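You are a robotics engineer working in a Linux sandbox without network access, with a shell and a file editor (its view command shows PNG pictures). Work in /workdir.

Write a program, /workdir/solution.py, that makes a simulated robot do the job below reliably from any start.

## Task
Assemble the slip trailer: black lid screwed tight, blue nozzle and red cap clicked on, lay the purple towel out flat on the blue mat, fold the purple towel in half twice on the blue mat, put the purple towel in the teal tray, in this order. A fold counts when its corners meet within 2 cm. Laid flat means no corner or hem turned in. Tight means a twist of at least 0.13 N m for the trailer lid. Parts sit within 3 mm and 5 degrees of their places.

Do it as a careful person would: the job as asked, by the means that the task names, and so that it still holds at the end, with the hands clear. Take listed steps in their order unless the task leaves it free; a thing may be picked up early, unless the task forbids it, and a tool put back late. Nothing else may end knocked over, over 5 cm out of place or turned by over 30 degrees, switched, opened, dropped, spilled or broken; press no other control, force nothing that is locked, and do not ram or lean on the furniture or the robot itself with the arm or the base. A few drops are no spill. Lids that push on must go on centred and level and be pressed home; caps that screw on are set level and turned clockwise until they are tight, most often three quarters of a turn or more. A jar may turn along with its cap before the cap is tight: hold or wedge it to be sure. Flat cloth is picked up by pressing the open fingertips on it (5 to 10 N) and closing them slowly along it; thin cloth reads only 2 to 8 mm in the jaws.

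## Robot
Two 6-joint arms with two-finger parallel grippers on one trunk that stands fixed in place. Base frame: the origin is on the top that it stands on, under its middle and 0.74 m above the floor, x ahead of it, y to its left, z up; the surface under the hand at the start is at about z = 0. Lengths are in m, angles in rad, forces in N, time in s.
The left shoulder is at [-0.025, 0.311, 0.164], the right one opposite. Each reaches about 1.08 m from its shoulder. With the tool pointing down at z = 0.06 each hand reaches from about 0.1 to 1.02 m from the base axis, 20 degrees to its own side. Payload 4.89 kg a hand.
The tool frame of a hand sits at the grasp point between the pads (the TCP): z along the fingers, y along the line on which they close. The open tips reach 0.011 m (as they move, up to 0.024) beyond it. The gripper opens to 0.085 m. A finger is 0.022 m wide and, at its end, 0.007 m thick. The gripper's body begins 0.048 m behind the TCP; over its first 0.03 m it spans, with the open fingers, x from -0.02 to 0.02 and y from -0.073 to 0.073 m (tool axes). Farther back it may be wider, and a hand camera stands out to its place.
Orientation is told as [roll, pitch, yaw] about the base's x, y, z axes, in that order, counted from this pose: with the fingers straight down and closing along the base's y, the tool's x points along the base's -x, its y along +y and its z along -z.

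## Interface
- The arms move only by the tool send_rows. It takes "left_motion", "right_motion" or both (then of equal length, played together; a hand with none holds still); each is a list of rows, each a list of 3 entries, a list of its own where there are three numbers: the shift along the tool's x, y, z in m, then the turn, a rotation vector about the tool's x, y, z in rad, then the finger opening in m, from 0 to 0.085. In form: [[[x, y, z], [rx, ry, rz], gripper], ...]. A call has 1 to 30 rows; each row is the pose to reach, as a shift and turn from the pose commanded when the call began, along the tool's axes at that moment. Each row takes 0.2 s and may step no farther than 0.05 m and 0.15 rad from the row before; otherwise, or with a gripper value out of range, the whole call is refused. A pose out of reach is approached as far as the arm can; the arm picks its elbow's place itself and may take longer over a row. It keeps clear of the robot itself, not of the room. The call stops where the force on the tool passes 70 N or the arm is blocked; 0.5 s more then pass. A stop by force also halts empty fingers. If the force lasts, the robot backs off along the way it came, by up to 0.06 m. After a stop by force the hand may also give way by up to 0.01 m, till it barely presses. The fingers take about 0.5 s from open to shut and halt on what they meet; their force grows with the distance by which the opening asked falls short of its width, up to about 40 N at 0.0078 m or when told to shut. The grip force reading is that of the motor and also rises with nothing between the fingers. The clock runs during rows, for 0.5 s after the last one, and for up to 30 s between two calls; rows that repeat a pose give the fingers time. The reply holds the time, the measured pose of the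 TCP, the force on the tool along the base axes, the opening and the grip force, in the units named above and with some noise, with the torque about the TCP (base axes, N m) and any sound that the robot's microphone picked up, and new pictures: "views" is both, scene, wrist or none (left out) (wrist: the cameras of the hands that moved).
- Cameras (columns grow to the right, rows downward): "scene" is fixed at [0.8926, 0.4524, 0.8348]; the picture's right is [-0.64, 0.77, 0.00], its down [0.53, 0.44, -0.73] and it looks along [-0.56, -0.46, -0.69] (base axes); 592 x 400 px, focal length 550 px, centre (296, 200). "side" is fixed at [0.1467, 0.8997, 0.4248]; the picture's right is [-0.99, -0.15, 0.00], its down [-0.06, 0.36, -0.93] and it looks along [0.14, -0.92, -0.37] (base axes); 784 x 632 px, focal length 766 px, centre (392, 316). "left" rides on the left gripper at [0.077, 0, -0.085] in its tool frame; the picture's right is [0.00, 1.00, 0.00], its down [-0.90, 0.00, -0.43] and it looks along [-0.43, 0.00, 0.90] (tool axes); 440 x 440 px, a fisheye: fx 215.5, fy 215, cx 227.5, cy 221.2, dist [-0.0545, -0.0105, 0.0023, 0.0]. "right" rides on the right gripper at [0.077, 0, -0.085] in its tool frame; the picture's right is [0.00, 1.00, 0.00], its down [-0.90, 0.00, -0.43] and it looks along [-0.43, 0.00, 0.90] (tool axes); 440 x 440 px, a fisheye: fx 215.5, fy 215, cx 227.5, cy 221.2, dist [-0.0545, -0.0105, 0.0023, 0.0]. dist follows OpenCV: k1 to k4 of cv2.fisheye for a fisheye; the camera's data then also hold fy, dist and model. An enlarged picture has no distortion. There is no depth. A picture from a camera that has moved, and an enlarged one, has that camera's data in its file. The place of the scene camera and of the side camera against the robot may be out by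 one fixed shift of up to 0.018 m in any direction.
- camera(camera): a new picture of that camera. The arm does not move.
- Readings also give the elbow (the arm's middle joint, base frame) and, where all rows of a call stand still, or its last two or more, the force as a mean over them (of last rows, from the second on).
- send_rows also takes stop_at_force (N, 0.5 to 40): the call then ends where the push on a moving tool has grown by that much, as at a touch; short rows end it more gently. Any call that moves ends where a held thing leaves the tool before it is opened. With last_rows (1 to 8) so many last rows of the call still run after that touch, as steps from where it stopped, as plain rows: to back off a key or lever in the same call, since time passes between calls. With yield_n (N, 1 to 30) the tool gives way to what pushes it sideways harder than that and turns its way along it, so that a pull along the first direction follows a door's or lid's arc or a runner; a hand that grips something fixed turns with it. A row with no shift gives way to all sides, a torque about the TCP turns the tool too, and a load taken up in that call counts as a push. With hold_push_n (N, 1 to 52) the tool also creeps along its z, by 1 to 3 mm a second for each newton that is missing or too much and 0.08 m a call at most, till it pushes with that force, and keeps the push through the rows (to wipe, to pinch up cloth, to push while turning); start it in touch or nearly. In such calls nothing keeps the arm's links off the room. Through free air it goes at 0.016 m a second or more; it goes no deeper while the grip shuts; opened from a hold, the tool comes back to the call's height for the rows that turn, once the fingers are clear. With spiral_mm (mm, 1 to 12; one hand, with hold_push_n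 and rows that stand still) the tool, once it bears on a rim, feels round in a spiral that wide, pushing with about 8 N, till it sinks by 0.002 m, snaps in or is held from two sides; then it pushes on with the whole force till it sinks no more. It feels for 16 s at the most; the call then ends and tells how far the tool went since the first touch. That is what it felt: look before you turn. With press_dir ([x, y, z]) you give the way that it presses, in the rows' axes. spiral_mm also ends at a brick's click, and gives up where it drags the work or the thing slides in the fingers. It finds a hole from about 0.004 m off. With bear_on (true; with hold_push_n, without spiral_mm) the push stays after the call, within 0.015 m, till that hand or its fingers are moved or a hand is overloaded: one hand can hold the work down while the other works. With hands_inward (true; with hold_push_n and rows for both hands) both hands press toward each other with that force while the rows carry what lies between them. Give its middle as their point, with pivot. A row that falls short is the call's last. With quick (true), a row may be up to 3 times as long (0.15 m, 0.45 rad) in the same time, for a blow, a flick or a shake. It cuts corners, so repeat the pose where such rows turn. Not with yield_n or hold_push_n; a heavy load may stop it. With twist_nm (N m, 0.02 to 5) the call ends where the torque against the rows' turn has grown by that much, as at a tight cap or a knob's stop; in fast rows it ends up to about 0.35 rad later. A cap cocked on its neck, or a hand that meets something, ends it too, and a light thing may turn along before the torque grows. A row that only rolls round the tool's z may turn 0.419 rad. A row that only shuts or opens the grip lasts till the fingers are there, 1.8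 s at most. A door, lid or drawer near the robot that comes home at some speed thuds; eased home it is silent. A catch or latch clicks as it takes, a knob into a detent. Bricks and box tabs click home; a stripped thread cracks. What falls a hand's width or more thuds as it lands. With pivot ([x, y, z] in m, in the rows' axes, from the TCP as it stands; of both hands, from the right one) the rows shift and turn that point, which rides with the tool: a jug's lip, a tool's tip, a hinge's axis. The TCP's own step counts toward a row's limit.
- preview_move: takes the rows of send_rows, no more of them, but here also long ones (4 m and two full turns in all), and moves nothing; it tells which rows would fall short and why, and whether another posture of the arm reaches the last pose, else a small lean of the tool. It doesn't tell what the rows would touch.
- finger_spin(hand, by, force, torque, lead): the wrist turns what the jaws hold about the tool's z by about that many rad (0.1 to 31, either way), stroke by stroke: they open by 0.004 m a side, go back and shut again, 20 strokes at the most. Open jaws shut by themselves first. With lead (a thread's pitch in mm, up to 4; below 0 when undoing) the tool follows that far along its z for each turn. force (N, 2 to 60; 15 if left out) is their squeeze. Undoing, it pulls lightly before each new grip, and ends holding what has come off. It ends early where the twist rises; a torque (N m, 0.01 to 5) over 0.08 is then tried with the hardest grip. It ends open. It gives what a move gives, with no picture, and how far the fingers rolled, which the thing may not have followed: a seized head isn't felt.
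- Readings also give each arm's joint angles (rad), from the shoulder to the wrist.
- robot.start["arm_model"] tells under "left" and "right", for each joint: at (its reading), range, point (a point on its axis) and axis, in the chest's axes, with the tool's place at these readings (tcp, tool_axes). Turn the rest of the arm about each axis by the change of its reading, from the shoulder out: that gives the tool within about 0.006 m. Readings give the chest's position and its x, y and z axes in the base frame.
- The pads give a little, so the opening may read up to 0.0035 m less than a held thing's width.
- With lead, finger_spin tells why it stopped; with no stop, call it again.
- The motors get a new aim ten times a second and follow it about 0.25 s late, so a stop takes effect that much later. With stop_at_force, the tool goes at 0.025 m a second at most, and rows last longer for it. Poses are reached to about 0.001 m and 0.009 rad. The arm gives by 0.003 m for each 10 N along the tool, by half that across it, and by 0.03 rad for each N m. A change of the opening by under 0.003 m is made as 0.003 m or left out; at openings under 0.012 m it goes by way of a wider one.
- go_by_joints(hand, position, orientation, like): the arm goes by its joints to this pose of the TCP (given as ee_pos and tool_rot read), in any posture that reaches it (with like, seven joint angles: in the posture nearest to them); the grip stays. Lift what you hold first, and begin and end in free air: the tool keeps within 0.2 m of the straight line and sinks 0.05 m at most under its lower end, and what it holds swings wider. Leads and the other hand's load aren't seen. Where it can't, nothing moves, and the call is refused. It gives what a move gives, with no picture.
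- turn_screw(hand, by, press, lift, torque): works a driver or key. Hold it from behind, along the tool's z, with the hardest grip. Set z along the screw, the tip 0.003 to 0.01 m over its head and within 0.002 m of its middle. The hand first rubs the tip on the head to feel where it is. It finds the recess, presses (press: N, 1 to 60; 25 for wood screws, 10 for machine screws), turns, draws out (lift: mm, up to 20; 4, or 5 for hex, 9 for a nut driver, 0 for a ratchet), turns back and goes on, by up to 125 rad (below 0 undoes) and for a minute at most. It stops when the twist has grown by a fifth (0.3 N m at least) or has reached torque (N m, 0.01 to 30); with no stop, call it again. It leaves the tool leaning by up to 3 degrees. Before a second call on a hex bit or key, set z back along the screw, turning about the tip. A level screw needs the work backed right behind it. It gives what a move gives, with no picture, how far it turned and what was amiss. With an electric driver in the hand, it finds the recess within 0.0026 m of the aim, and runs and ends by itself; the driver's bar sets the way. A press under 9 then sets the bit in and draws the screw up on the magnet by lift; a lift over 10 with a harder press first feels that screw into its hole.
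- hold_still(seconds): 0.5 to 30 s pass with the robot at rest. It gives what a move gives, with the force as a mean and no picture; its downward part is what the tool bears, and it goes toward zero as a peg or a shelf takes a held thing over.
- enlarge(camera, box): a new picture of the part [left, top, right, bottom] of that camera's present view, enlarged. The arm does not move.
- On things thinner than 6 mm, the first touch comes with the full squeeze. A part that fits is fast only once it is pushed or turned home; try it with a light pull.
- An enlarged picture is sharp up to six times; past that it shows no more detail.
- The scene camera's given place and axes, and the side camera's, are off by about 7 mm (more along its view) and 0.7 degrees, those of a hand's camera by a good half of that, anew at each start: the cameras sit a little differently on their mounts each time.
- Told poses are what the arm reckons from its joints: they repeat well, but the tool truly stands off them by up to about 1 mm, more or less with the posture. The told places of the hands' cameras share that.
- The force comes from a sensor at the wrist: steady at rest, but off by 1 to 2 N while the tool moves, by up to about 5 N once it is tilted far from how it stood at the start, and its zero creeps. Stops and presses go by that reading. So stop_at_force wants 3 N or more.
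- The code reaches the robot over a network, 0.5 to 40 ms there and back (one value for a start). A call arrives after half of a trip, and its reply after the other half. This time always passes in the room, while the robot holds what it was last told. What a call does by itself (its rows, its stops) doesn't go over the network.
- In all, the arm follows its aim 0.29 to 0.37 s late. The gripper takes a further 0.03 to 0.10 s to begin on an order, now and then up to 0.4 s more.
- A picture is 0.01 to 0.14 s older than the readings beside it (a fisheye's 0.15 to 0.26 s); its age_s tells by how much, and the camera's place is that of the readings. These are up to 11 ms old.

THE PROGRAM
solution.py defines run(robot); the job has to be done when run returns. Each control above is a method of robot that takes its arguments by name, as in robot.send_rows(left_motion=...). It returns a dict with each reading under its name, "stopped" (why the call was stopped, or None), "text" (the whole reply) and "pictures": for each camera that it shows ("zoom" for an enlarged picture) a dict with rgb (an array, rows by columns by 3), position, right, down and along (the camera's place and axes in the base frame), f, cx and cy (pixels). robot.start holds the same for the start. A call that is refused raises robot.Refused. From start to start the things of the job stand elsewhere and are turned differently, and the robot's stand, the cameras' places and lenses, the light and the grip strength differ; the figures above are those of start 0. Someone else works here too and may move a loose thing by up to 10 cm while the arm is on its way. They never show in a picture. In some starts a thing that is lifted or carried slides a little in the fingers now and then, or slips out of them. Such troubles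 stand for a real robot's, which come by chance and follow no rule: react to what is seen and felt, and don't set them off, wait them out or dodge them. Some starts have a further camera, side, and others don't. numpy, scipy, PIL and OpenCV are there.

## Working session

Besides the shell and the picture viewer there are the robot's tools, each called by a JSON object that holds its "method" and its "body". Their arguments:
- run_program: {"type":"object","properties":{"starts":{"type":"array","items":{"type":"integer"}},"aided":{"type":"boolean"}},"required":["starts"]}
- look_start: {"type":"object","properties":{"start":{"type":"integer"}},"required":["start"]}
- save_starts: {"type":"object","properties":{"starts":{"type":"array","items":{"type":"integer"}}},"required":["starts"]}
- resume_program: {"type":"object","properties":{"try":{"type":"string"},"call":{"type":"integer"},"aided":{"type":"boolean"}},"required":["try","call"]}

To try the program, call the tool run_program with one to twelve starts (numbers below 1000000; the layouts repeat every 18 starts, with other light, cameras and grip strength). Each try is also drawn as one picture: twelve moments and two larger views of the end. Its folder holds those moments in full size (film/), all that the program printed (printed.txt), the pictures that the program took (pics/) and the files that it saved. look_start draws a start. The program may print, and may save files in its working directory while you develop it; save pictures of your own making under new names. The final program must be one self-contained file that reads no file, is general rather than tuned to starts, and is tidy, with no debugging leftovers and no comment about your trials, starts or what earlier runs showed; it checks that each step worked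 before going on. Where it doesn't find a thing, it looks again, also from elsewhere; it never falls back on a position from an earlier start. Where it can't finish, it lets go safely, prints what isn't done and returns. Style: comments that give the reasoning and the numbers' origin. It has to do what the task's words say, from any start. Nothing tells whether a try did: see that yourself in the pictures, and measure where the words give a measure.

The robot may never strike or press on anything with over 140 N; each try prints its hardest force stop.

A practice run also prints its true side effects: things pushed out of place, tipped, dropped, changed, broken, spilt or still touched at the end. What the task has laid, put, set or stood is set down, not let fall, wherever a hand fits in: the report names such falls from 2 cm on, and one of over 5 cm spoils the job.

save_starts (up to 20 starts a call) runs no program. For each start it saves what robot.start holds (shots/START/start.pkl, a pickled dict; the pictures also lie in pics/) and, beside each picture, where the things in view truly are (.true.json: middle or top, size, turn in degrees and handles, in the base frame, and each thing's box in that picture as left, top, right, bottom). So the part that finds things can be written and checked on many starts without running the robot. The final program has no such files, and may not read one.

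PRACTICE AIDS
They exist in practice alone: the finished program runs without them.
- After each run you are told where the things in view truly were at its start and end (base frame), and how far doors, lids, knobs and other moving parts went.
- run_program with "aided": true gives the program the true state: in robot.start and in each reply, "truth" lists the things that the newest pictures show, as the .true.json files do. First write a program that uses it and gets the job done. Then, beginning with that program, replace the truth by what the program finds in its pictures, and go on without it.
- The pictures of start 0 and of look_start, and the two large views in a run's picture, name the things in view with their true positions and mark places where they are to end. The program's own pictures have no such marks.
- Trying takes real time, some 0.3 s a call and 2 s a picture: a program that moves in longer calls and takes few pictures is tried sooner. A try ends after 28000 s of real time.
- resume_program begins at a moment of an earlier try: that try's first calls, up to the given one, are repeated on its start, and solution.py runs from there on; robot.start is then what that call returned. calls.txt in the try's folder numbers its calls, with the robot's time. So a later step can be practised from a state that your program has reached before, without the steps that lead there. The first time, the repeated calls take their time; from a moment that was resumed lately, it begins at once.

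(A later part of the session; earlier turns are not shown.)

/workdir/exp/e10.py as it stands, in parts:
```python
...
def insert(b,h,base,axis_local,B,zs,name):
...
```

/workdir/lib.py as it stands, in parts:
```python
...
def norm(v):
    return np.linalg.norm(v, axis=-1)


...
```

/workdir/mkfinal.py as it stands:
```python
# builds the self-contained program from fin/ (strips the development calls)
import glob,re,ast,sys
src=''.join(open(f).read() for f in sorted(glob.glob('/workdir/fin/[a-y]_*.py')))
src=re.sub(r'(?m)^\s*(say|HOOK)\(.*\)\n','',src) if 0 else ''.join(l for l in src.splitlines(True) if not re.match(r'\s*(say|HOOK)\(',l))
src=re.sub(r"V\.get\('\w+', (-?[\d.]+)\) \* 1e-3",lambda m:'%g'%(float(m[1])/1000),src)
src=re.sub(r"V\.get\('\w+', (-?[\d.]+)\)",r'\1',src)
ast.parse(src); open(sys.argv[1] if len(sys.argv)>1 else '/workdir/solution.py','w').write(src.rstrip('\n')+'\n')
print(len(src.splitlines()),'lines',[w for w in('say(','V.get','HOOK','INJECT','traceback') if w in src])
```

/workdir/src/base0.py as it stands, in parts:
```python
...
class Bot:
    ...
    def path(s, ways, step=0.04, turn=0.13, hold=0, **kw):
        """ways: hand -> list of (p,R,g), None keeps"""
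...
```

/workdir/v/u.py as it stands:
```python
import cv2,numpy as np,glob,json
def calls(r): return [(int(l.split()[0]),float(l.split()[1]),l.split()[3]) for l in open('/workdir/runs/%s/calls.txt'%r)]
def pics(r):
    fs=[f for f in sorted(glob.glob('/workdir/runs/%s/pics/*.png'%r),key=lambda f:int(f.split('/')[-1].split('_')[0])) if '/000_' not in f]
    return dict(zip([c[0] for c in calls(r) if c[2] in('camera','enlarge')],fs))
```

{"method": "run_program", "body": {"starts": [302], "aided": true}}

```text
start 302: the program ran to its end; ended at 191 s after 50 calls; force stops 0; side effects: none; picture: runs/096_start302/film.png
truly, at the start (base frame, m): slip trailer bottle middle [0.384, -0.231, 0.042], turned -91.0 degrees; trailer lid middle [0.245, -0.283, 0.013], turned -71.0 degrees; trailer nozzle middle [0.182, -0.213, 0.007], turned -64.0 degrees; nozzle cap middle [0.114, -0.266, 0.008], turned 71.0 degrees; purple towel middle [0.25, 0.122, 0.021], its own corners [[0.169, 0.104, 0.003], [0.273, 0.198, 0.004], [0.382, 0.105, 0.003], [0.189, 0.025, 0.003]], 29% lying open; blue mat top [0.37, 0.075, 0.0], turned -90.0 degrees; teal tray top [0.409, -0.452, 0.004], turned -94.0 degrees; teal tray middle [0.409, -0.452, 0.02], turned -4.0 degrees; clay pat middle [0.81, -0.25, 0.134], turned -79.0 degrees
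truly, at the end (base frame, m): slip trailer bottle middle [0.384, -0.231, 0.042], turned -91.0 degrees; trailer lid middle [0.245, -0.283, 0.013], turned -71.0 degrees; trailer nozzle middle [0.182, -0.213, 0.007], turned -64.0 degrees; nozzle cap middle [0.114, -0.266, 0.008], turned 71.0 degrees; purple towel middle [0.25, 0.122, 0.021], its own corners [[0.169, 0.104, 0.003], [0.273, 0.198, 0.004], [0.382, 0.105, 0.003], [0.189, 0.025, 0.003]], 29% lying open; blue mat top [0.37, 0.075, 0.0], turned -90.0 degrees; teal tray top [0.409, -0.452, 0.004], turned -94.0 degrees; teal tray middle [0.409, -0.452, 0.02], turned -4.0 degrees; folded orange t-shirt middle [0.301, 0.5, 0.031], turned -89.0 degrees; folded orange t-shirt middle [0.3, 0.492, 0.01], turned -91.0 degrees; orange t-shirt middle [0.605, 0.525, 0.036], its own corners (two of the hem, then the upper outer ends) [[0.535, 0.523, 0.006], [0.596, 0.524, 0.006], [0.635, 0.429, 0.005], [0.548, 0.606, 0.009]], the middle of its top edge [0.69, 0.527, 0.007], 19% lying open; shirt basket middle [0.6, 0.52, 0.03], turned -90.0 degrees; round sponge middle [0.82, -0.51, 0.134]; clay pat middle [0.81, -0.4, 0.134], turned -81.0 degrees; clay pat middle [0.81, -0.325, 0.134], turned -79.0 degrees
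0 -2.45 2.99 ok 0.001
0 -2.53 3.06 ok 0.0006
0 -2.6 3.13 a move ended early (out of reach) 0.0944
0 -2.68 -3.08 a move ended early (out of reach) 0.1035
0 -2.76 -3.0 ok 0.0009
1 -2.45 2.9 ok 0.001
1 -2.53 2.9 ok 0.0006
1 -2.6 2.9 ok 0.001
1 -2.68 -2.9 ok 0.0004
1 -2.76 -2.9 ok 0.0006
```

```bash
cd /workdir; python3 mkfinal.py && python3 lint.py solution.py 108; diff sol_final1.py solution.py; cp solution.py sol_final2.py
```

```text
2126 lines []
unused arg mat 565
unused arg mat 570
unused arg mat 575
undefined set()
131c131,134
< ROW_TIME, ROW_SHIFT, ROW_TURN, CALL_ROWS = 0.2, 0.049, 0.148, 30  # just inside send_rows' limits
---
> ROW_TIME, CALL_ROWS = 0.2, 30
> # A row may step 0.05 m and 0.15 rad. A call's first row also makes up for what the arm stands off
> # its aim, which is up to 0.003 m and 0.012 rad.
> ROW_SHIFT, ROW_TURN = 0.046, 0.137
292c295
<             if worst <= 0.97:
---
>             if worst <= 1:
1863,1864c1866,1867
<         arms, across = self.arms, left_of(pointing)
<         above = Pinch(point + 0.012 * across, across, heading(pointing), 0.024).pose(0.03)
---
>         arms = self.arms
>         above = ridge_at(point, reachable_yaw(hand, point, heading(pointing)), 0.024).pose(0.03)
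```

{"method": "run_program", "body": {"starts": [309,310,311,312,313,314,315,316,317,318,319,320]}}

```text
start 309: the program ran to its end; ended at 637 s after 357 calls; force stops 0; side effects: none; picture: runs/097_start309/film.png
truly, at the start (base frame, m): slip trailer bottle middle [0.501, -0.186, 0.042], turned -41.0 degrees; trailer lid middle [0.402, -0.205, 0.013], turned 78.0 degrees; trailer nozzle middle [0.348, -0.168, 0.007], turned 51.0 degrees; nozzle cap middle [0.301, -0.201, 0.008], turned -13.0 degrees; purple towel middle [0.3, 0.172, 0.021], its own corners [[0.219, 0.154, 0.003], [0.323, 0.248, 0.004], [0.432, 0.155, 0.003], [0.239, 0.074, 0.003]], 29% lying open; blue mat top [0.42, 0.125, 0.0], turned -90.0 degrees; teal tray top [0.417, -0.397, 0.004], turned -77.0 degrees; round sponge middle [0.87, -0.46, 0.134]; teal tray middle [0.417, -0.397, 0.02], turned 13.0 degrees; clay pat middle [0.86, -0.2, 0.134], turned -79.0 degrees; clay pat middle [0.86, -0.35, 0.134], turned -81.0 degrees; clay pat middle [0.86, -0.275, 0.134], turned -79.0 degrees
truly, at the end (base frame, m): slip trailer bottle middle [0.496, -0.19, 0.042], turned -175.0 degrees; trailer lid middle [0.496, -0.19, 0.083], turned -7.0 degrees; trailer nozzle middle [0.496, -0.19, 0.103], turned -38.0 degrees; nozzle cap middle [0.496, -0.189, 0.115], turned 9.0 degrees; purple towel middle [0.405, -0.448, 0.016], its own corners [[0.517, -0.476, 0.028], [0.512, -0.49, 0.014], [0.506, -0.49, 0.01], [0.511, -0.484, 0.008]], 26% lying open; blue mat top [0.42, 0.125, 0.0], turned -90.0 degrees; teal tray top [0.418, -0.4, 0.004], turned -77.0 degrees; folded orange t-shirt middle [0.351, 0.55, 0.031], turned -89.0 degrees; teal tray middle [0.418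, -0.4, 0.02], turned 13.0 degrees; folded orange t-shirt middle [0.35, 0.542, 0.01], turned -91.0 degrees; orange t-shirt middle [0.655, 0.575, 0.036], its own corners (two of the hem, then the upper outer ends) [[0.585, 0.573, 0.006], [0.647, 0.574, 0.006], [0.685, 0.479, 0.005], [0.598, 0.655, 0.009]], the middle of its top edge [0.74, 0.577, 0.007], 19% lying open; shirt basket middle [0.65, 0.57, 0.03], turned -90.0 degrees
truly, parts that move: clay scale tare button slides from 0 (shut) to 2 (open) mm: -0 at the start, -0 to -0 on the way, -0 at the end
Done.

start 310: the program ran to its end; ended at 666 s after 398 calls; force stops 1, the hardest at 70 N; side effects: none; picture: runs/097_start310/film.png
truly, at the start (base frame, m): slip trailer bottle middle [0.427, -0.225, 0.042], turned -122.0 degrees; trailer lid middle [0.155, -0.22, 0.013], turned -88.0 degrees; trailer nozzle middle [0.309, -0.231, 0.007], turned -28.0 degrees; nozzle cap middle [0.501, -0.227, 0.008], turned 64.0 degrees; purple towel middle [0.25, 0.122, 0.021], its own corners [[0.169, 0.104, 0.003], [0.273, 0.198, 0.004], [0.382, 0.105, 0.003], [0.189, 0.024, 0.003]], 29% lying open; blue mat top [0.37, 0.075, 0.0], turned -90.0 degrees; teal tray top [0.361, -0.448, 0.004], turned -101.0 degrees; teal tray middle [0.361, -0.448, 0.02], turned -11.0 degrees; clay pat middle [0.81, -0.325, 0.134], turned -79.0 degrees
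truly, at the end (base frame, m): slip trailer bottle middle [0.426, -0.226, 0.042], turned 104.0 degrees; trailer lid middle [0.426, -0.226, 0.083], turned 144.0 degrees; trailer nozzle middle [0.426, -0.226, 0.103], turned 24.0 degrees; nozzle cap middle [0.426, -0.226, 0.115], turned -72.0 degrees; purple towel middle [0.335, -0.485, 0.016], its own corners [[0.42, -0.562, 0.027], [0.414, -0.57, 0.014], [0.409, -0.569, 0.01], [0.414, -0.563, 0.007]], 27% lying open; blue mat top [0.37, 0.075, 0.0], turned -90.0 degrees; teal tray top [0.361, -0.449, 0.004], turned -101.0 degrees; folded orange t-shirt middle [0.301, 0.5, 0.031], turned -89.0 degrees; teal tray middle [0.361, -0.449, 0.02], turned -11.0 degrees; folded orange t-shirt middle [0.3, 0.492, 0.01], turned -91.0 degrees; orange t-shirt middle [0.605, 0.525, 0.036], its own corners (two of the hem, then the upper outer ends) [[0.535, 0.523, 0.006], [0.597, 0.524, 0.006], [0.635, 0.429, 0.005], [0.548, 0.605, 0.009]], the middle of its top edge [0.69, 0.527, 0.007], 19% lying open; shirt basket middle [0.6, 0.52, 0.03], turned -90.0 degrees; round sponge middle [0.82, -0.51, 0.134]; clay pat middle [0.81, -0.4, 0.134], turned -81.0 degrees; clay pat middle [0.81, -0.325, 0.134], turned -79.0 degrees
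truly, parts that move: clay scale tare button slides from 0 (shut) to 2 (open) mm: -0 at the start, -0 to -0 on the way, -0 at the end
Mishap: the fingers missed the lid.
Done.

start 311: the program ran to its end; ended at 4308 s after 1997 calls; force stops 0; side effects: none; picture: runs/097_start311/film.png
truly, at the start (base frame, m): slip trailer bottle middle [0.235, -0.223, 0.042], turned 10.0 degrees; trailer lid middle [0.553, -0.229, 0.013], turned -9.0 degrees; trailer nozzle middle [0.389, -0.249, 0.007], turned -22.0 degrees; nozzle cap middle [0.485, -0.272, 0.008], turned 161.0 degrees; purple towel middle [0.25, 0.122, 0.021], its own corners [[0.169, 0.104, 0.003], [0.273, 0.198, 0.004], [0.382, 0.105, 0.003], [0.189, 0.025, 0.003]], 29% lying open; blue mat top [0.37, 0.075, 0.0], turned -90.0 degrees; teal tray top [0.339, -0.437, 0.004], turned -84.0 degrees; teal tray middle [0.339, -0.437, 0.02], turned 6.0 degrees
truly, at the end (base frame, m): slip trailer bottle middle [0.241, -0.224, 0.042], turned -122.0 degrees; trailer lid middle [0.241, -0.224, 0.083], turned -131.0 degrees; trailer nozzle middle [0.241, -0.224, 0.103], turned 120.0 degrees; nozzle cap middle [0.241, -0.224, 0.115], turned -3.0 degrees; purple towel middle [0.311, -0.487, 0.016], its own corners [[0.411, -0.535, 0.007], [0.412, -0.539, 0.012], [0.409, -0.544, 0.016], [0.411, -0.532, 0.025]], 26% lying open; blue mat top [0.37, 0.075, 0.0], turned -90.0 degrees; teal tray top [0.34, -0.442, 0.004], turned -84.0 degrees; folded orange t-shirt middle [0.301, 0.5, 0.031], turned -89.0 degrees; teal tray middle [0.34, -0.442, 0.02], turned 6.0 degrees; folded orange t-shirt middle [0.3, 0.492, 0.01], turned -91.0 degrees; orange t-shirt middle [0.605, 0.525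, 0.036], its own corners (two of the hem, then the upper outer ends) [[0.535, 0.523, 0.006], [0.596, 0.524, 0.006], [0.635, 0.429, 0.005], [0.548, 0.606, 0.009]], the middle of its top edge [0.69, 0.527, 0.007], 19% lying open; shirt basket middle [0.6, 0.52, 0.03], turned -90.0 degrees; round sponge middle [0.82, -0.51, 0.134]; clay pat middle [0.81, -0.4, 0.134], turned -81.0 degrees; clay pat middle [0.81, -0.325, 0.134], turned -79.0 degrees
truly, parts that move: clay scale tare button slides from 0 (shut) to 2 (open) mm: -0 at the start, -0 to -0 on the way, -0 at the end
Mishap: a layer of the towel has slipped out of the fingers.
Mishap: no corner of the towel was found.
Mishap: a layer of the towel has slipped out of the fingers.
Mishap: a layer of the towel has slipped out of the fingers.
Mishap: a layer of the towel has slipped out of the fingers.
Mishap: the towel does not lie flat.
Mishap: no corner of the towel was found.
Done.

start 312: the program ran to its end; ended at 626 s after 360 calls; force stops 0; side effects: none; picture: runs/097_start312/film.png
truly, at the start (base frame, m): slip trailer bottle middle [0.625, -0.283, 0.042], turned 106.0 degrees; trailer lid middle [0.452, -0.262, 0.013], turned 144.0 degrees; trailer nozzle middle [0.363, -0.27, 0.007], turned 154.0 degrees; nozzle cap middle [0.515, -0.31, 0.008], turned 6.0 degrees; purple towel middle [0.3, 0.072, 0.021], its own corners [[0.219, 0.054, 0.003], [0.323, 0.148, 0.004], [0.432, 0.055, 0.003], [0.239, -0.026, 0.003]], 29% lying open; blue mat top [0.42, 0.025, 0.0], turned -90.0 degrees; teal tray top [0.343, -0.499, 0.004], turned -71.0 degrees; teal tray middle [0.343, -0.499, 0.02], turned 19.0 degrees; clay pat middle [0.86, -0.3, 0.134], turned -79.0 degrees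; clay pat middle [0.86, -0.45, 0.134], turned -81.0 degrees; round sponge middle [0.87, -0.56, 0.134]
truly, at the end (base frame, m): slip trailer bottle middle [0.626, -0.282, 0.042], turned -25.0 degrees; trailer lid middle [0.626, -0.282, 0.083], turned -26.0 degrees; trailer nozzle middle [0.626, -0.282, 0.103], turned -34.0 degrees; nozzle cap middle [0.626, -0.282, 0.115], turned -131.0 degrees; purple towel middle [0.337, -0.548, 0.016], its own corners [[0.446, -0.567, 0.03], [0.447, -0.581, 0.014], [0.447, -0.575, 0.012], [0.446, -0.569, 0.007]], 27% lying open; blue mat top [0.42, 0.025, 0.0], turned -90.0 degrees; teal tray top [0.344, -0.502, 0.004], turned -71.0 degrees; folded orange t-shirt middle [0.351, 0.45, 0.031], turned -89.0 degrees; teal tray middle [0.344, -0.502, 0.02], turned 19.0 degrees; folded orange t-shirt middle [0.35, 0.442, 0.01], turned -91.0 degrees; orange t-shirt middle [0.655, 0.475, 0.036], its own corners (two of the hem, then the upper outer ends) [[0.585, 0.473, 0.006], [0.647, 0.474, 0.006], [0.685, 0.379, 0.005], [0.598, 0.555, 0.009]], the middle of its top edge [0.74, 0.477, 0.007], 19% lying open; shirt basket middle [0.65, 0.47, 0.03], turned -90.0 degrees
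truly, parts that move: clay scale tare button slides from 0 (shut) to 2 (open) mm: -0 at the start, -0 to -0 on the way, -0 at the end
Done.

start 313: the program ran to its end; ended at 672 s after 388 calls; force stops 0; side effects: none; picture: runs/097_start313/film.png
truly, at the start (base frame, m): slip trailer bottle middle [0.562, -0.212, 0.042], turned -61.0 degrees; trailer lid middle [0.438, -0.245, 0.013], turned -55.0 degrees; trailer nozzle middle [0.335, -0.245, 0.007], turned -90.0 degrees; nozzle cap middle [0.179, -0.233, 0.008], turned -171.0 degrees; purple towel middle [0.3, 0.122, 0.021], its own corners [[0.219, 0.104, 0.003], [0.323, 0.198, 0.004], [0.432, 0.105, 0.003], [0.239, 0.024, 0.003]], 29% lying open; blue mat top [0.42, 0.075, 0.0], turned -90.0 degrees; teal tray top [0.364, -0.431, 0.004], turned -101.0 degrees; teal tray middle [0.364, -0.431, 0.02], turned -11.0 degrees
truly, at the end (base frame, m): slip trailer bottle middle [0.559, -0.209, 0.042], turned 168.0 degrees; trailer lid middle [0.559, -0.209, 0.083], turned -140.0 degrees; trailer nozzle middle [0.559, -0.209, 0.103], turned 9.0 degrees; nozzle cap middle [0.559, -0.209, 0.115], turned 1.0 degrees; purple towel middle [0.331, -0.469, 0.016], its own corners [[0.415, -0.543, 0.03], [0.408, -0.554, 0.013], [0.406, -0.552, 0.008], [0.411, -0.544, 0.007]], 27% lying open; blue mat top [0.42, 0.075, 0.0], turned -90.0 degrees; teal tray top [0.364, -0.434, 0.004], turned -101.0 degrees; folded orange t-shirt middle [0.351, 0.5, 0.031], turned -89.0 degrees; teal tray middle [0.364, -0.434, 0.02], turned -11.0 degrees; folded orange t-shirt middle [0.35, 0.492, 0.01], turned -91.0 degrees; orange t-shirt middle [0.655, 0.525, 0.036], its own corners (two of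 the hem, then the upper outer ends) [[0.585, 0.523, 0.006], [0.647, 0.524, 0.006], [0.685, 0.429, 0.005], [0.598, 0.605, 0.009]], the middle of its top edge [0.74, 0.527, 0.007], 19% lying open; shirt basket middle [0.65, 0.52, 0.03], turned -90.0 degrees
truly, parts that move: clay scale tare button slides from 0 (shut) to 2 (open) mm: -0 at the start, -0 to -0 on the way, -0 at the end
Done.

start 314: the program ran to its end; ended at 1533 s after 764 calls; force stops 0; side effects: none; picture: runs/097_start314/film.png
truly, at the start (base frame, m): slip trailer bottle middle [0.584, -0.116, 0.042], turned 92.0 degrees; trailer lid middle [0.16, -0.069, 0.013], turned 109.0 degrees; trailer nozzle middle [0.245, -0.153, 0.007], turned -60.0 degrees; nozzle cap middle [0.453, -0.114, 0.008], turned -153.0 degrees; purple towel middle [0.3, 0.222, 0.021], its own corners [[0.219, 0.204, 0.003], [0.323, 0.298, 0.004], [0.432, 0.205, 0.003], [0.239, 0.125, 0.003]], 29% lying open; blue mat top [0.42, 0.175, 0.0], turned -90.0 degrees; teal tray top [0.527, -0.344, 0.004], turned -116.0 degrees; teal tray middle [0.527, -0.344, 0.02], turned -26.0 degrees; round sponge middle [0.87, -0.41, 0.134]; clay pat middle [0.86, -0.15, 0.134], turned -79.0 degrees; clay pat middle [0.86, -0.3, 0.134], turned -81.0 degrees; clay pat middle [0.86, -0.225, 0.134], turned -79.0 degrees
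truly, at the end (base frame, m): slip trailer bottle middle [0.574, -0.136, 0.042], turned -43.0 degrees; trailer lid middle [0.574, -0.136, 0.083], turned -32.0 degrees; trailer nozzle middle [0.574, -0.136, 0.103], turned 15.0 degrees; nozzle cap middle [0.574, -0.136, 0.115], turned 78.0 degrees; purple towel middle [0.484, -0.372, 0.016], its own corners [[0.548, -0.464, 0.028], [0.54, -0.474, 0.011], [0.535, -0.469, 0.007], [0.548, -0.464, 0.007]], 27% lying open; blue mat top [0.42, 0.175, 0.0], turned -90.0 degrees; teal tray top [0.526, -0.347, 0.004], turned -116.0 degrees; folded orange t-shirt middle [0.351, 0.6, 0.031], turned -89.0 degrees; folded orange t-shirt middle [0.35, 0.592, 0.01], turned -91.0 degrees; teal tray middle [0.526, -0.347, 0.02], turned -26.0 degrees; orange t-shirt middle [0.655, 0.625, 0.036], its own corners (two of the hem, then the upper outer ends) [[0.585, 0.623, 0.006], [0.646, 0.624, 0.006], [0.685, 0.529, 0.005], [0.598, 0.706, 0.009]], the middle of its top edge [0.74, 0.627, 0.007], 19% lying open; shirt basket middle [0.65, 0.62, 0.03], turned -90.0 degrees
truly, parts that move: clay scale tare button slides from 0 (shut) to 2 (open) mm: -0 at the start, -0 to -0 on the way, -0 at the end; tile press die tray slides from 0 (shut) to 115 (open) mm: 0 at the start, 0 to 0 on the way, 0 at the end
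Mishap: the fingers missed the cap.
Mishap: no corner of the towel was found.
Done.

start 315: the program ran to its end; ended at 638 s after 366 calls; force stops 0; side effects: none; picture: runs/097_start315/film.png
truly, at the start (base frame, m): slip trailer bottle middle [0.577, -0.177, 0.042], turned -120.0 degrees; trailer lid middle [0.484, -0.202, 0.013], turned 88.0 degrees; trailer nozzle middle [0.269, -0.23, 0.007], turned -109.0 degrees; nozzle cap middle [0.358, -0.189, 0.008], turned 177.0 degrees; purple towel middle [0.3, 0.172, 0.021], its own corners [[0.219, 0.154, 0.003], [0.323, 0.248, 0.004], [0.432, 0.155, 0.003], [0.239, 0.074, 0.003]], 29% lying open; blue mat top [0.42, 0.125, 0.0], turned -90.0 degrees; teal tray top [0.41, -0.389, 0.004], turned -88.0 degrees; teal tray middle [0.41, -0.389, 0.02], turned 2.0 degrees; clay pat middle [0.86, -0.2, 0.134], turned -79.0 degrees; clay pat middle [0.86, -0.275, 0.134], turned -79.0 degrees
truly, at the end (base frame, m): slip trailer bottle middle [0.582, -0.172, 0.042], turned 108.0 degrees; trailer lid middle [0.582, -0.172, 0.083], turned -100.0 degrees; trailer nozzle middle [0.582, -0.172, 0.103], turned -57.0 degrees; nozzle cap middle [0.582, -0.172, 0.115], turned -28.0 degrees; purple towel middle [0.388, -0.434, 0.016], its own corners [[0.487, -0.485, 0.03], [0.481, -0.498, 0.014], [0.481, -0.498, 0.008], [0.485, -0.49, 0.007]], 27% lying open; blue mat top [0.42, 0.125, 0.0], turned -90.0 degrees; teal tray top [0.41, -0.392, 0.004], turned -88.0 degrees; folded orange t-shirt middle [0.351, 0.55, 0.031], turned -89.0 degrees; teal tray middle [0.41, -0.392, 0.02], turned 2.0 degrees; folded orange t-shirt middle [0.35, 0.542, 0.01], turned -91.0 degrees; orange t-shirt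 middle [0.655, 0.575, 0.036], its own corners (two of the hem, then the upper outer ends) [[0.585, 0.573, 0.006], [0.647, 0.574, 0.006], [0.685, 0.479, 0.005], [0.598, 0.655, 0.009]], the middle of its top edge [0.74, 0.577, 0.007], 19% lying open; shirt basket middle [0.65, 0.57, 0.03], turned -90.0 degrees
truly, parts that move: clay scale tare button slides from 0 (shut) to 2 (open) mm: -0 at the start, -0 to -0 on the way, -0 at the end
Done.

start 316: the program ran to its end; ended at 638 s after 364 calls; force stops 0; side effects: none; picture: runs/097_start316/film.png
truly, at the start (base frame, m): slip trailer bottle middle [0.557, -0.267, 0.042], turned -80.0 degrees; trailer lid middle [0.434, -0.293, 0.013], turned -106.0 degrees; trailer nozzle middle [0.37, -0.292, 0.007], turned -89.0 degrees; nozzle cap middle [0.268, -0.334, 0.008], turned -165.0 degrees; purple towel middle [0.25, 0.072, 0.021], its own corners [[0.169, 0.054, 0.003], [0.273, 0.148, 0.004], [0.382, 0.055, 0.003], [0.189, -0.025, 0.003]], 29% lying open; blue mat top [0.37, 0.025, 0.0], turned -90.0 degrees; teal tray top [0.316, -0.5, 0.004], turned -97.0 degrees; teal tray middle [0.316, -0.5, 0.02], turned -7.0 degrees
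truly, at the end (base frame, m): slip trailer bottle middle [0.554, -0.27, 0.042], turned 148.0 degrees; trailer lid middle [0.554, -0.27, 0.083], turned 118.0 degrees; trailer nozzle middle [0.554, -0.27, 0.103], turned 33.0 degrees; nozzle cap middle [0.554, -0.27, 0.115], turned 15.0 degrees; purple towel middle [0.294, -0.542, 0.016], its own corners [[0.383, -0.61, 0.029], [0.376, -0.62, 0.013], [0.375, -0.62, 0.007], [0.384, -0.61, 0.007]], 27% lying open; blue mat top [0.37, 0.025, 0.0], turned -90.0 degrees; teal tray top [0.315, -0.504, 0.004], turned -97.0 degrees; folded orange t-shirt middle [0.301, 0.45, 0.031], turned -89.0 degrees; teal tray middle [0.315, -0.504, 0.02], turned -7.0 degrees; folded orange t-shirt middle [0.3, 0.442, 0.01], turned -91.0 degrees; orange t-shirt middle [0.605, 0.475, 0.036], its own corners (two of the hem, then the upper outer ends) [[0.535, 0.473, 0.006], [0.596, 0.474, 0.006], [0.635, 0.379, 0.005], [0.548, 0.556, 0.009]], the middle of its top edge [0.69, 0.477, 0.007], 19% lying open; shirt basket middle [0.6, 0.47, 0.03], turned -90.0 degrees; clay pat middle [0.81, -0.45, 0.134], turned -81.0 degrees; round sponge middle [0.82, -0.56, 0.134]; clay pat middle [0.81, -0.375, 0.134], turned -79.0 degrees
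truly, parts that move: clay scale tare button slides from 0 (shut) to 2 (open) mm: -0 at the start, -0 to -0 on the way, -0 at the end
Done.

start 317: the program ran to its end; ended at 691 s after 400 calls; force stops 0; side effects: none; picture: runs/097_start317/film.png
truly, at the start (base frame, m): slip trailer bottle middle [0.305, -0.176, 0.042], turned -87.0 degrees; trailer lid middle [0.515, -0.187, 0.013], turned -126.0 degrees; trailer nozzle middle [0.213, -0.283, 0.007], turned -98.0 degrees; nozzle cap middle [0.462, -0.167, 0.008], turned 176.0 degrees; purple towel middle [0.3, 0.172, 0.021], its own corners [[0.219, 0.154, 0.003], [0.323, 0.248, 0.004], [0.432, 0.155, 0.003], [0.239, 0.074, 0.003]], 29% lying open; blue mat top [0.42, 0.125, 0.0], turned -90.0 degrees; teal tray top [0.499, -0.397, 0.004], turned -87.0 degrees; teal tray middle [0.499, -0.397, 0.02], turned 3.0 degrees
truly, at the end (base frame, m): slip trailer bottle middle [0.305, -0.177, 0.042], turned 143.0 degrees; trailer lid middle [0.305, -0.177, 0.083], turned 148.0 degrees; trailer nozzle middle [0.305, -0.177, 0.103], turned 21.0 degrees; nozzle cap middle [0.305, -0.177, 0.115], turned -19.0 degrees; purple towel middle [0.473, -0.438, 0.018], its own corners [[0.578, -0.492, 0.03], [0.571, -0.502, 0.012], [0.57, -0.501, 0.007], [0.542, -0.476, 0.007]], 26% lying open; blue mat top [0.42, 0.125, 0.0], turned -90.0 degrees; teal tray top [0.499, -0.397, 0.004], turned -87.0 degrees; folded orange t-shirt middle [0.351, 0.55, 0.031], turned -89.0 degrees; teal tray middle [0.499, -0.397, 0.02], turned 3.0 degrees; folded orange t-shirt middle [0.35, 0.542, 0.01], turned -91.0 degrees; orange t-shirt middle [0.655, 0.575, 0.036], its own corners (two of the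 hem, then the upper outer ends) [[0.585, 0.573, 0.006], [0.647, 0.574, 0.006], [0.685, 0.479, 0.005], [0.598, 0.655, 0.009]], the middle of its top edge [0.74, 0.577, 0.007], 19% lying open; shirt basket middle [0.65, 0.57, 0.03], turned -90.0 degrees
truly, parts that move: clay scale tare button slides from 0 (shut) to 2 (open) mm: -0 at the start, -0 to -0 on the way, -0 at the end
Mishap: the fingers missed the cap.
Done.

start 318: the program ran to its end; ended at 801 s after 423 calls; force stops 0; side effects: none; picture: runs/097_start318/film.png
truly, at the start (base frame, m): slip trailer bottle middle [0.412, -0.201, 0.042], turned -40.0 degrees; trailer lid middle [0.564, -0.234, 0.013], turned -45.0 degrees; trailer nozzle middle [0.271, -0.261, 0.007], turned 71.0 degrees; nozzle cap middle [0.481, -0.23, 0.008], turned -109.0 degrees; purple towel middle [0.25, 0.122, 0.021], its own corners [[0.169, 0.104, 0.003], [0.273, 0.198, 0.004], [0.382, 0.105, 0.003], [0.189, 0.025, 0.003]], 29% lying open; blue mat top [0.37, 0.075, 0.0], turned -90.0 degrees; teal tray top [0.459, -0.417, 0.004], turned -92.0 degrees; teal tray middle [0.459, -0.417, 0.02], turned -2.0 degrees
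truly, at the end (base frame, m): slip trailer bottle middle [0.412, -0.202, 0.042], turned -171.0 degrees; trailer lid middle [0.412, -0.202, 0.083], turned -110.0 degrees; trailer nozzle middle [0.412, -0.202, 0.103], turned -29.0 degrees; nozzle cap middle [0.412, -0.202, 0.115], turned 70.0 degrees; purple towel middle [0.436, -0.461, 0.016], its own corners [[0.534, -0.519, 0.029], [0.528, -0.531, 0.014], [0.525, -0.53, 0.008], [0.528, -0.523, 0.007]], 27% lying open; blue mat top [0.37, 0.075, 0.0], turned -90.0 degrees; teal tray top [0.459, -0.421, 0.004], turned -92.0 degrees; teal tray middle [0.459, -0.421, 0.02], turned -2.0 degrees; folded orange t-shirt middle [0.301, 0.5, 0.031], turned -89.0 degrees; folded orange t-shirt middle [0.3, 0.492, 0.01], turned -91.0 degrees; orange t-shirt middle [0.605, 0.525, 0.036], its own corners (two of the hem, then the upper outer ends) [[0.535, 0.523, 0.006], [0.596, 0.524, 0.006], [0.635, 0.429, 0.005], [0.548, 0.606, 0.009]], the middle of its top edge [0.69, 0.527, 0.007], 19% lying open; shirt basket middle [0.6, 0.52, 0.03], turned -90.0 degrees; round sponge middle [0.82, -0.51, 0.134]; clay pat middle [0.81, -0.4, 0.134], turned -81.0 degrees; clay pat middle [0.81, -0.325, 0.134], turned -79.0 degrees
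truly, parts that move: clay scale tare button slides from 0 (shut) to 2 (open) mm: -0 at the start, -0 to -0 on the way, -0 at the end
Done.

start 319: the program ran to its end; ended at 718 s after 428 calls; force stops 0; side effects: none; picture: runs/097_start319/film.png
truly, at the start (base frame, m): slip trailer bottle middle [0.547, -0.265, 0.042], turned -45.0 degrees; trailer lid middle [0.442, -0.273, 0.013], turned -2.0 degrees; trailer nozzle middle [0.277, -0.293, 0.007], turned -9.0 degrees; nozzle cap middle [0.166, -0.289, 0.008], turned -148.0 degrees; purple towel middle [0.25, 0.072, 0.021], its own corners [[0.169, 0.054, 0.003], [0.273, 0.148, 0.004], [0.382, 0.055, 0.003], [0.189, -0.025, 0.003]], 29% lying open; blue mat top [0.37, 0.025, 0.0], turned -90.0 degrees; teal tray top [0.312, -0.505, 0.004], turned -89.0 degrees; clay pat middle [0.81, -0.3, 0.134], turned -79.0 degrees; clay pat middle [0.81, -0.375, 0.134], turned -79.0 degrees; clay pat middle [0.81, -0.45, 0.134], turned -81.0 degrees; clay scale tare button middle [0.945, -0.324, 0.139], slid to -0.0 (shut 0.0, open 0.002); round sponge middle [0.82, -0.56, 0.134]; clay scale middle [1.0, -0.41, 0.129], turned 180.0 degrees
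truly, at the end (base frame, m): slip trailer bottle middle [0.547, -0.265, 0.042], turned -177.0 degrees; trailer lid middle [0.547, -0.265, 0.083], turned -140.0 degrees; trailer nozzle middle [0.547, -0.265, 0.103], turned 33.0 degrees; nozzle cap middle [0.547, -0.265, 0.115], turned 15.0 degrees; purple towel middle [0.286, -0.551, 0.016], its own corners [[0.384, -0.603, 0.029], [0.381, -0.615, 0.036], [0.377, -0.617, 0.009], [0.38, -0.61, 0.007]], 27% lying open; blue mat top [0.37, 0.025, 0.0], turned -90.0 degrees; teal tray top [0.312, -0.509, 0.004], turned -89.0 degrees; folded orange t-shirt middle [0.301, 0.45, 0.031], turned -89.0 degrees; teal tray middle [0.312, -0.509, 0.02], turned 1.0 degrees; folded orange t-shirt middle [0.3, 0.442, 0.01], turned -91.0 degrees; orange t-shirt middle [0.605, 0.475, 0.036], its own corners (two of the hem, then the upper outer ends) [[0.535, 0.473, 0.006], [0.596, 0.474, 0.006], [0.635, 0.379, 0.005], [0.548, 0.556, 0.009]], the middle of its top edge [0.69, 0.477, 0.007], 19% lying open; shirt basket middle [0.6, 0.47, 0.03], turned -90.0 degrees; clay pat middle [0.81, -0.45, 0.134], turned -81.0 degrees; round sponge middle [0.82, -0.56, 0.134]; clay pat middle [0.81, -0.375, 0.134], turned -79.0 degrees
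truly, parts that move: clay scale tare button slides from 0 (shut) to 2 (open) mm: -0 at the start, -0 to -0 on the way, -0 at the end
Mishap: the fingers missed the cap.
Done.

start 320: the program ran to its end; ended at 693 s after 405 calls; force stops 0; side effects: none; picture: runs/097_start320/film.png
truly, at the start (base frame, m): slip trailer bottle middle [0.384, -0.231, 0.042], turned -91.0 degrees; trailer lid middle [0.245, -0.283, 0.013], turned -71.0 degrees; trailer nozzle middle [0.182, -0.213, 0.007], turned -64.0 degrees; nozzle cap middle [0.114, -0.266, 0.008], turned 71.0 degrees; purple towel middle [0.25, 0.122, 0.021], its own corners [[0.169, 0.104, 0.003], [0.273, 0.198, 0.004], [0.382, 0.105, 0.003], [0.189, 0.025, 0.003]], 29% lying open; blue mat top [0.37, 0.075, 0.0], turned -90.0 degrees; teal tray top [0.409, -0.452, 0.004], turned -94.0 degrees; teal tray middle [0.409, -0.452, 0.02], turned -4.0 degrees
truly, at the end (base frame, m): slip trailer bottle middle [0.384, -0.233, 0.042], turned 136.0 degrees; trailer lid middle [0.384, -0.233, 0.083], turned -170.0 degrees; trailer nozzle middle [0.384, -0.233, 0.103], turned 24.0 degrees; nozzle cap middle [0.384, -0.233, 0.115], turned -79.0 degrees; purple towel middle [0.38, -0.493, 0.016], its own corners [[0.467, -0.562, 0.028], [0.469, -0.566, 0.015], [0.467, -0.566, 0.01], [0.471, -0.559, 0.007]], 27% lying open; blue mat top [0.37, 0.075, 0.0], turned -90.0 degrees; teal tray top [0.409, -0.454, 0.004], turned -94.0 degrees; teal tray middle [0.409, -0.454, 0.02], turned -4.0 degrees; folded orange t-shirt middle [0.301, 0.5, 0.031], turned -89.0 degrees; folded orange t-shirt middle [0.3, 0.492, 0.01], turned -91.0 degrees; orange t-shirt middle [0.605, 0.525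, 0.036], its own corners (two of the hem, then the upper outer ends) [[0.535, 0.523, 0.006], [0.596, 0.524, 0.006], [0.635, 0.429, 0.005], [0.548, 0.606, 0.009]], the middle of its top edge [0.69, 0.527, 0.007], 19% lying open; shirt basket middle [0.6, 0.52, 0.03], turned -90.0 degrees; round sponge middle [0.82, -0.51, 0.134]; clay pat middle [0.81, -0.4, 0.134], turned -81.0 degrees; clay pat middle [0.81, -0.325, 0.134], turned -79.0 degrees
truly, parts that move: clay scale tare button slides from 0 (shut) to 2 (open) mm: -0 at the start, -0 to -0 on the way, -0 at the end
Done.
```

```bash
cd /workdir; cat > v/t.py <<'E'
import json,glob,numpy as np,math
n=0
for run in ('085','086','087','088','089','090','091','092','093'):
    for f in sorted(glob.glob('runs/%s_*/res.txt'%run)):
        for l in open(f):
            R=json.loads(l)
            if 'tray' in R and 'C' in R['tray']:
                T=R.get('trays',[R['tray']]); n+=1
                sp=[np.linalg.norm(np.array(t['C'])[:,None,:2]-np.array(t['C'])[None,:,:2],axis=-1).max()*1e3 for t in T]
                if max(sp)>26: print(f[5:17],R['cycle'],np.round(sp),T[-1]['C'],T[-1]['top'],R.get('err','')[:60])
print(n)
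E
python3 v/t.py; python3 - <<'E'
import sys; sys.path.insert(0,'/workdir/v')
from u import *
ims=[]
for s in (317,315,316):
    r='097_start%d'%s; C=calls(r); P=pics(r); ks=sorted(P)
    k0=[k for k in ks if 'zoom' in P[k]]
    print(s,[(k,P[k][-9:-4]) for k in ks[-9:]])
    i=[j for j,k in enumerate(ks) if 'right' in P[k] and 'zoom' in P[ks[j-1]] and 'left' in P[ks[j-2]]][-1]
    sel=[ks[i-1],ks[i+1],ks[i+2],ks[i+3]]
    ims.append(np.hstack([cv2.resize(cv2.imread(P[k]),(340,340)) for k in sel]))
cv2.imwrite('/workdir/v/m.png',np.vstack(ims))
E
```

```text
087_start207 0 [28.] [[0.489, -0.445, 0.024], [0.488, -0.465, 0.013], [0.479, -0.471, 0.011], [0.48, -0.458, 0.007]] 0.035 
087_start211 0 [96.] [[0.39, -0.567, 0.012], [0.376, -0.584, 0.012], [0.358, -0.582, 0.009], [0.296, -0.547, 0.006]] 0.066 tray@170 a move ended early (stopped in row 5 (right hand): 
091_start250 0 [33.] [[0.388, -0.468, 0.016], [0.361, -0.484, 0.018], [0.357, -0.479, 0.011], [0.378, -0.462, 0.007]] 0.04 tray@167 the towel has not kept its folds in the tray
091_start253 1 [140.] [[0.494, -0.469, 0.007], [0.418, -0.358, 0.007], [0.506, -0.447, 0.018], [0.501, -0.471, 0.015]] 0.064 tray@334 the towel does not lie within the tray
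107
317 [(329, '_zoom'), (350, '_left'), (355, '_zoom'), (359, 'right'), (369, 'right'), (379, 'right'), (383, '_zoom'), (394, 'right'), (398, '_zoom')]
315 [(295, '_zoom'), (316, '_left'), (321, '_zoom'), (325, 'right'), (335, 'right'), (345, 'right'), (349, '_zoom'), (360, 'right'), (364, '_zoom')]
316 [(293, '_zoom'), (314, '_left'), (319, '_zoom'), (323, 'right'), (333, 'right'), (343, 'right'), (347, '_zoom'), (358, 'right'), (362, '_zoom')]
```

View /workdir/v/m.png

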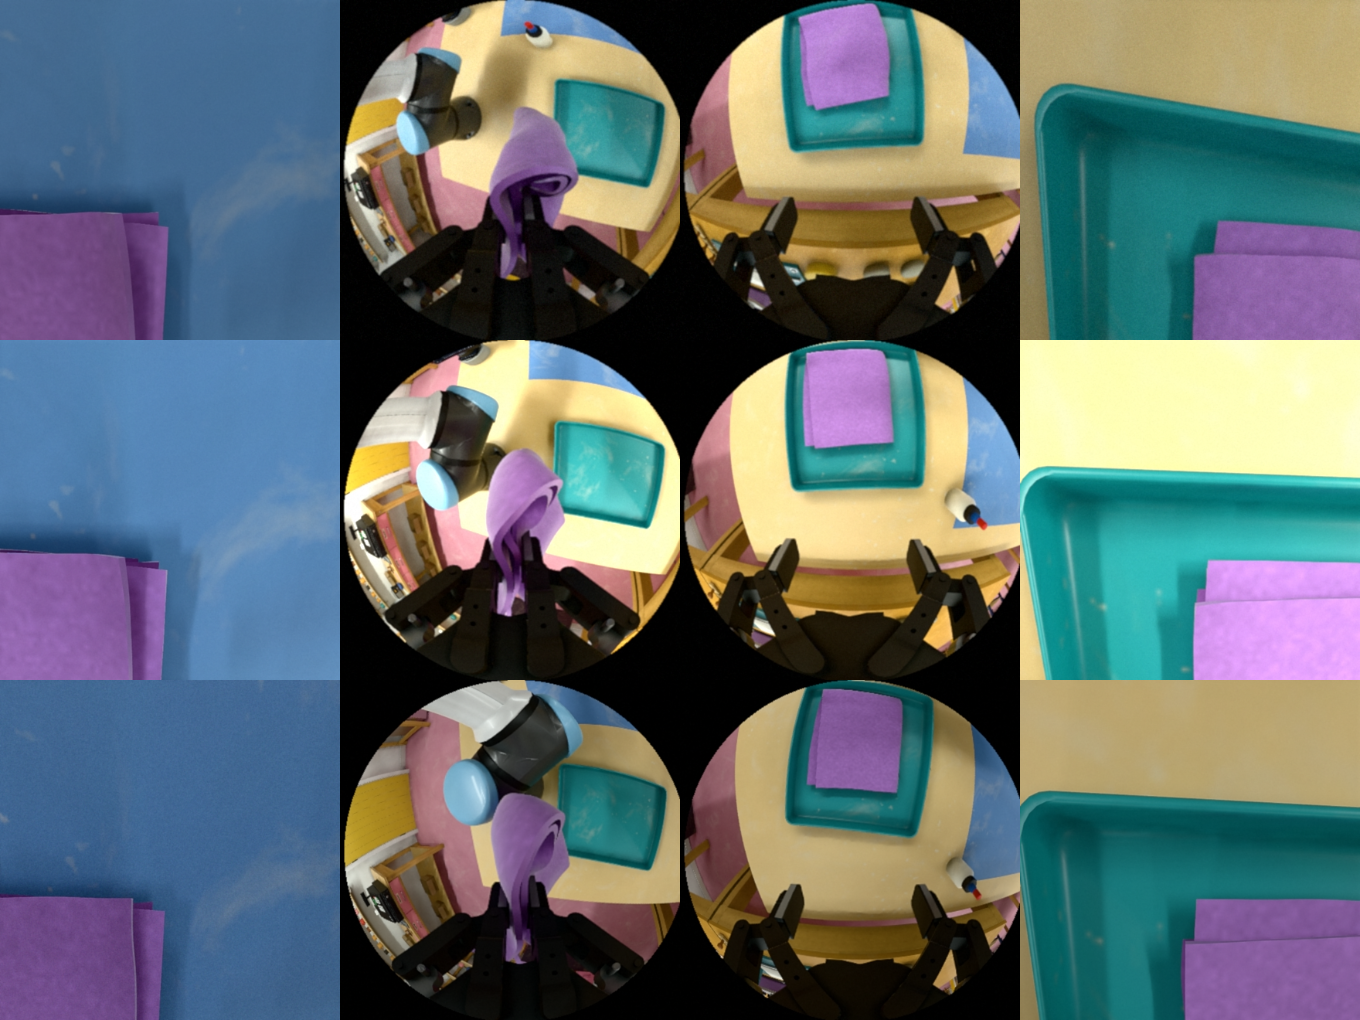

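```bash
cd /workdir && cmp solution.py sol_final2.py && echo same && python3 -m py_compile solution.py && wc -l solution.py && grep -nE "open\(|imread|pickle|truth|np\.load|imwrite|\.save\(" solution.py; grep -niE "start [0-9]|trial|earlier run|debug" solution.py | head; ls -d */ | head -30
```

```text
same
2126 solution.py
__pycache__/
exp/
fin/
fin_ctx11/
fin_ctx12/
fin_ctx13/
fin_ctx14/
fin_ctx15/
fin_ctx16/
fin_ctx8/
fin_ctx9/
pics/
runs/
shots/
src/
start0/
v/
```

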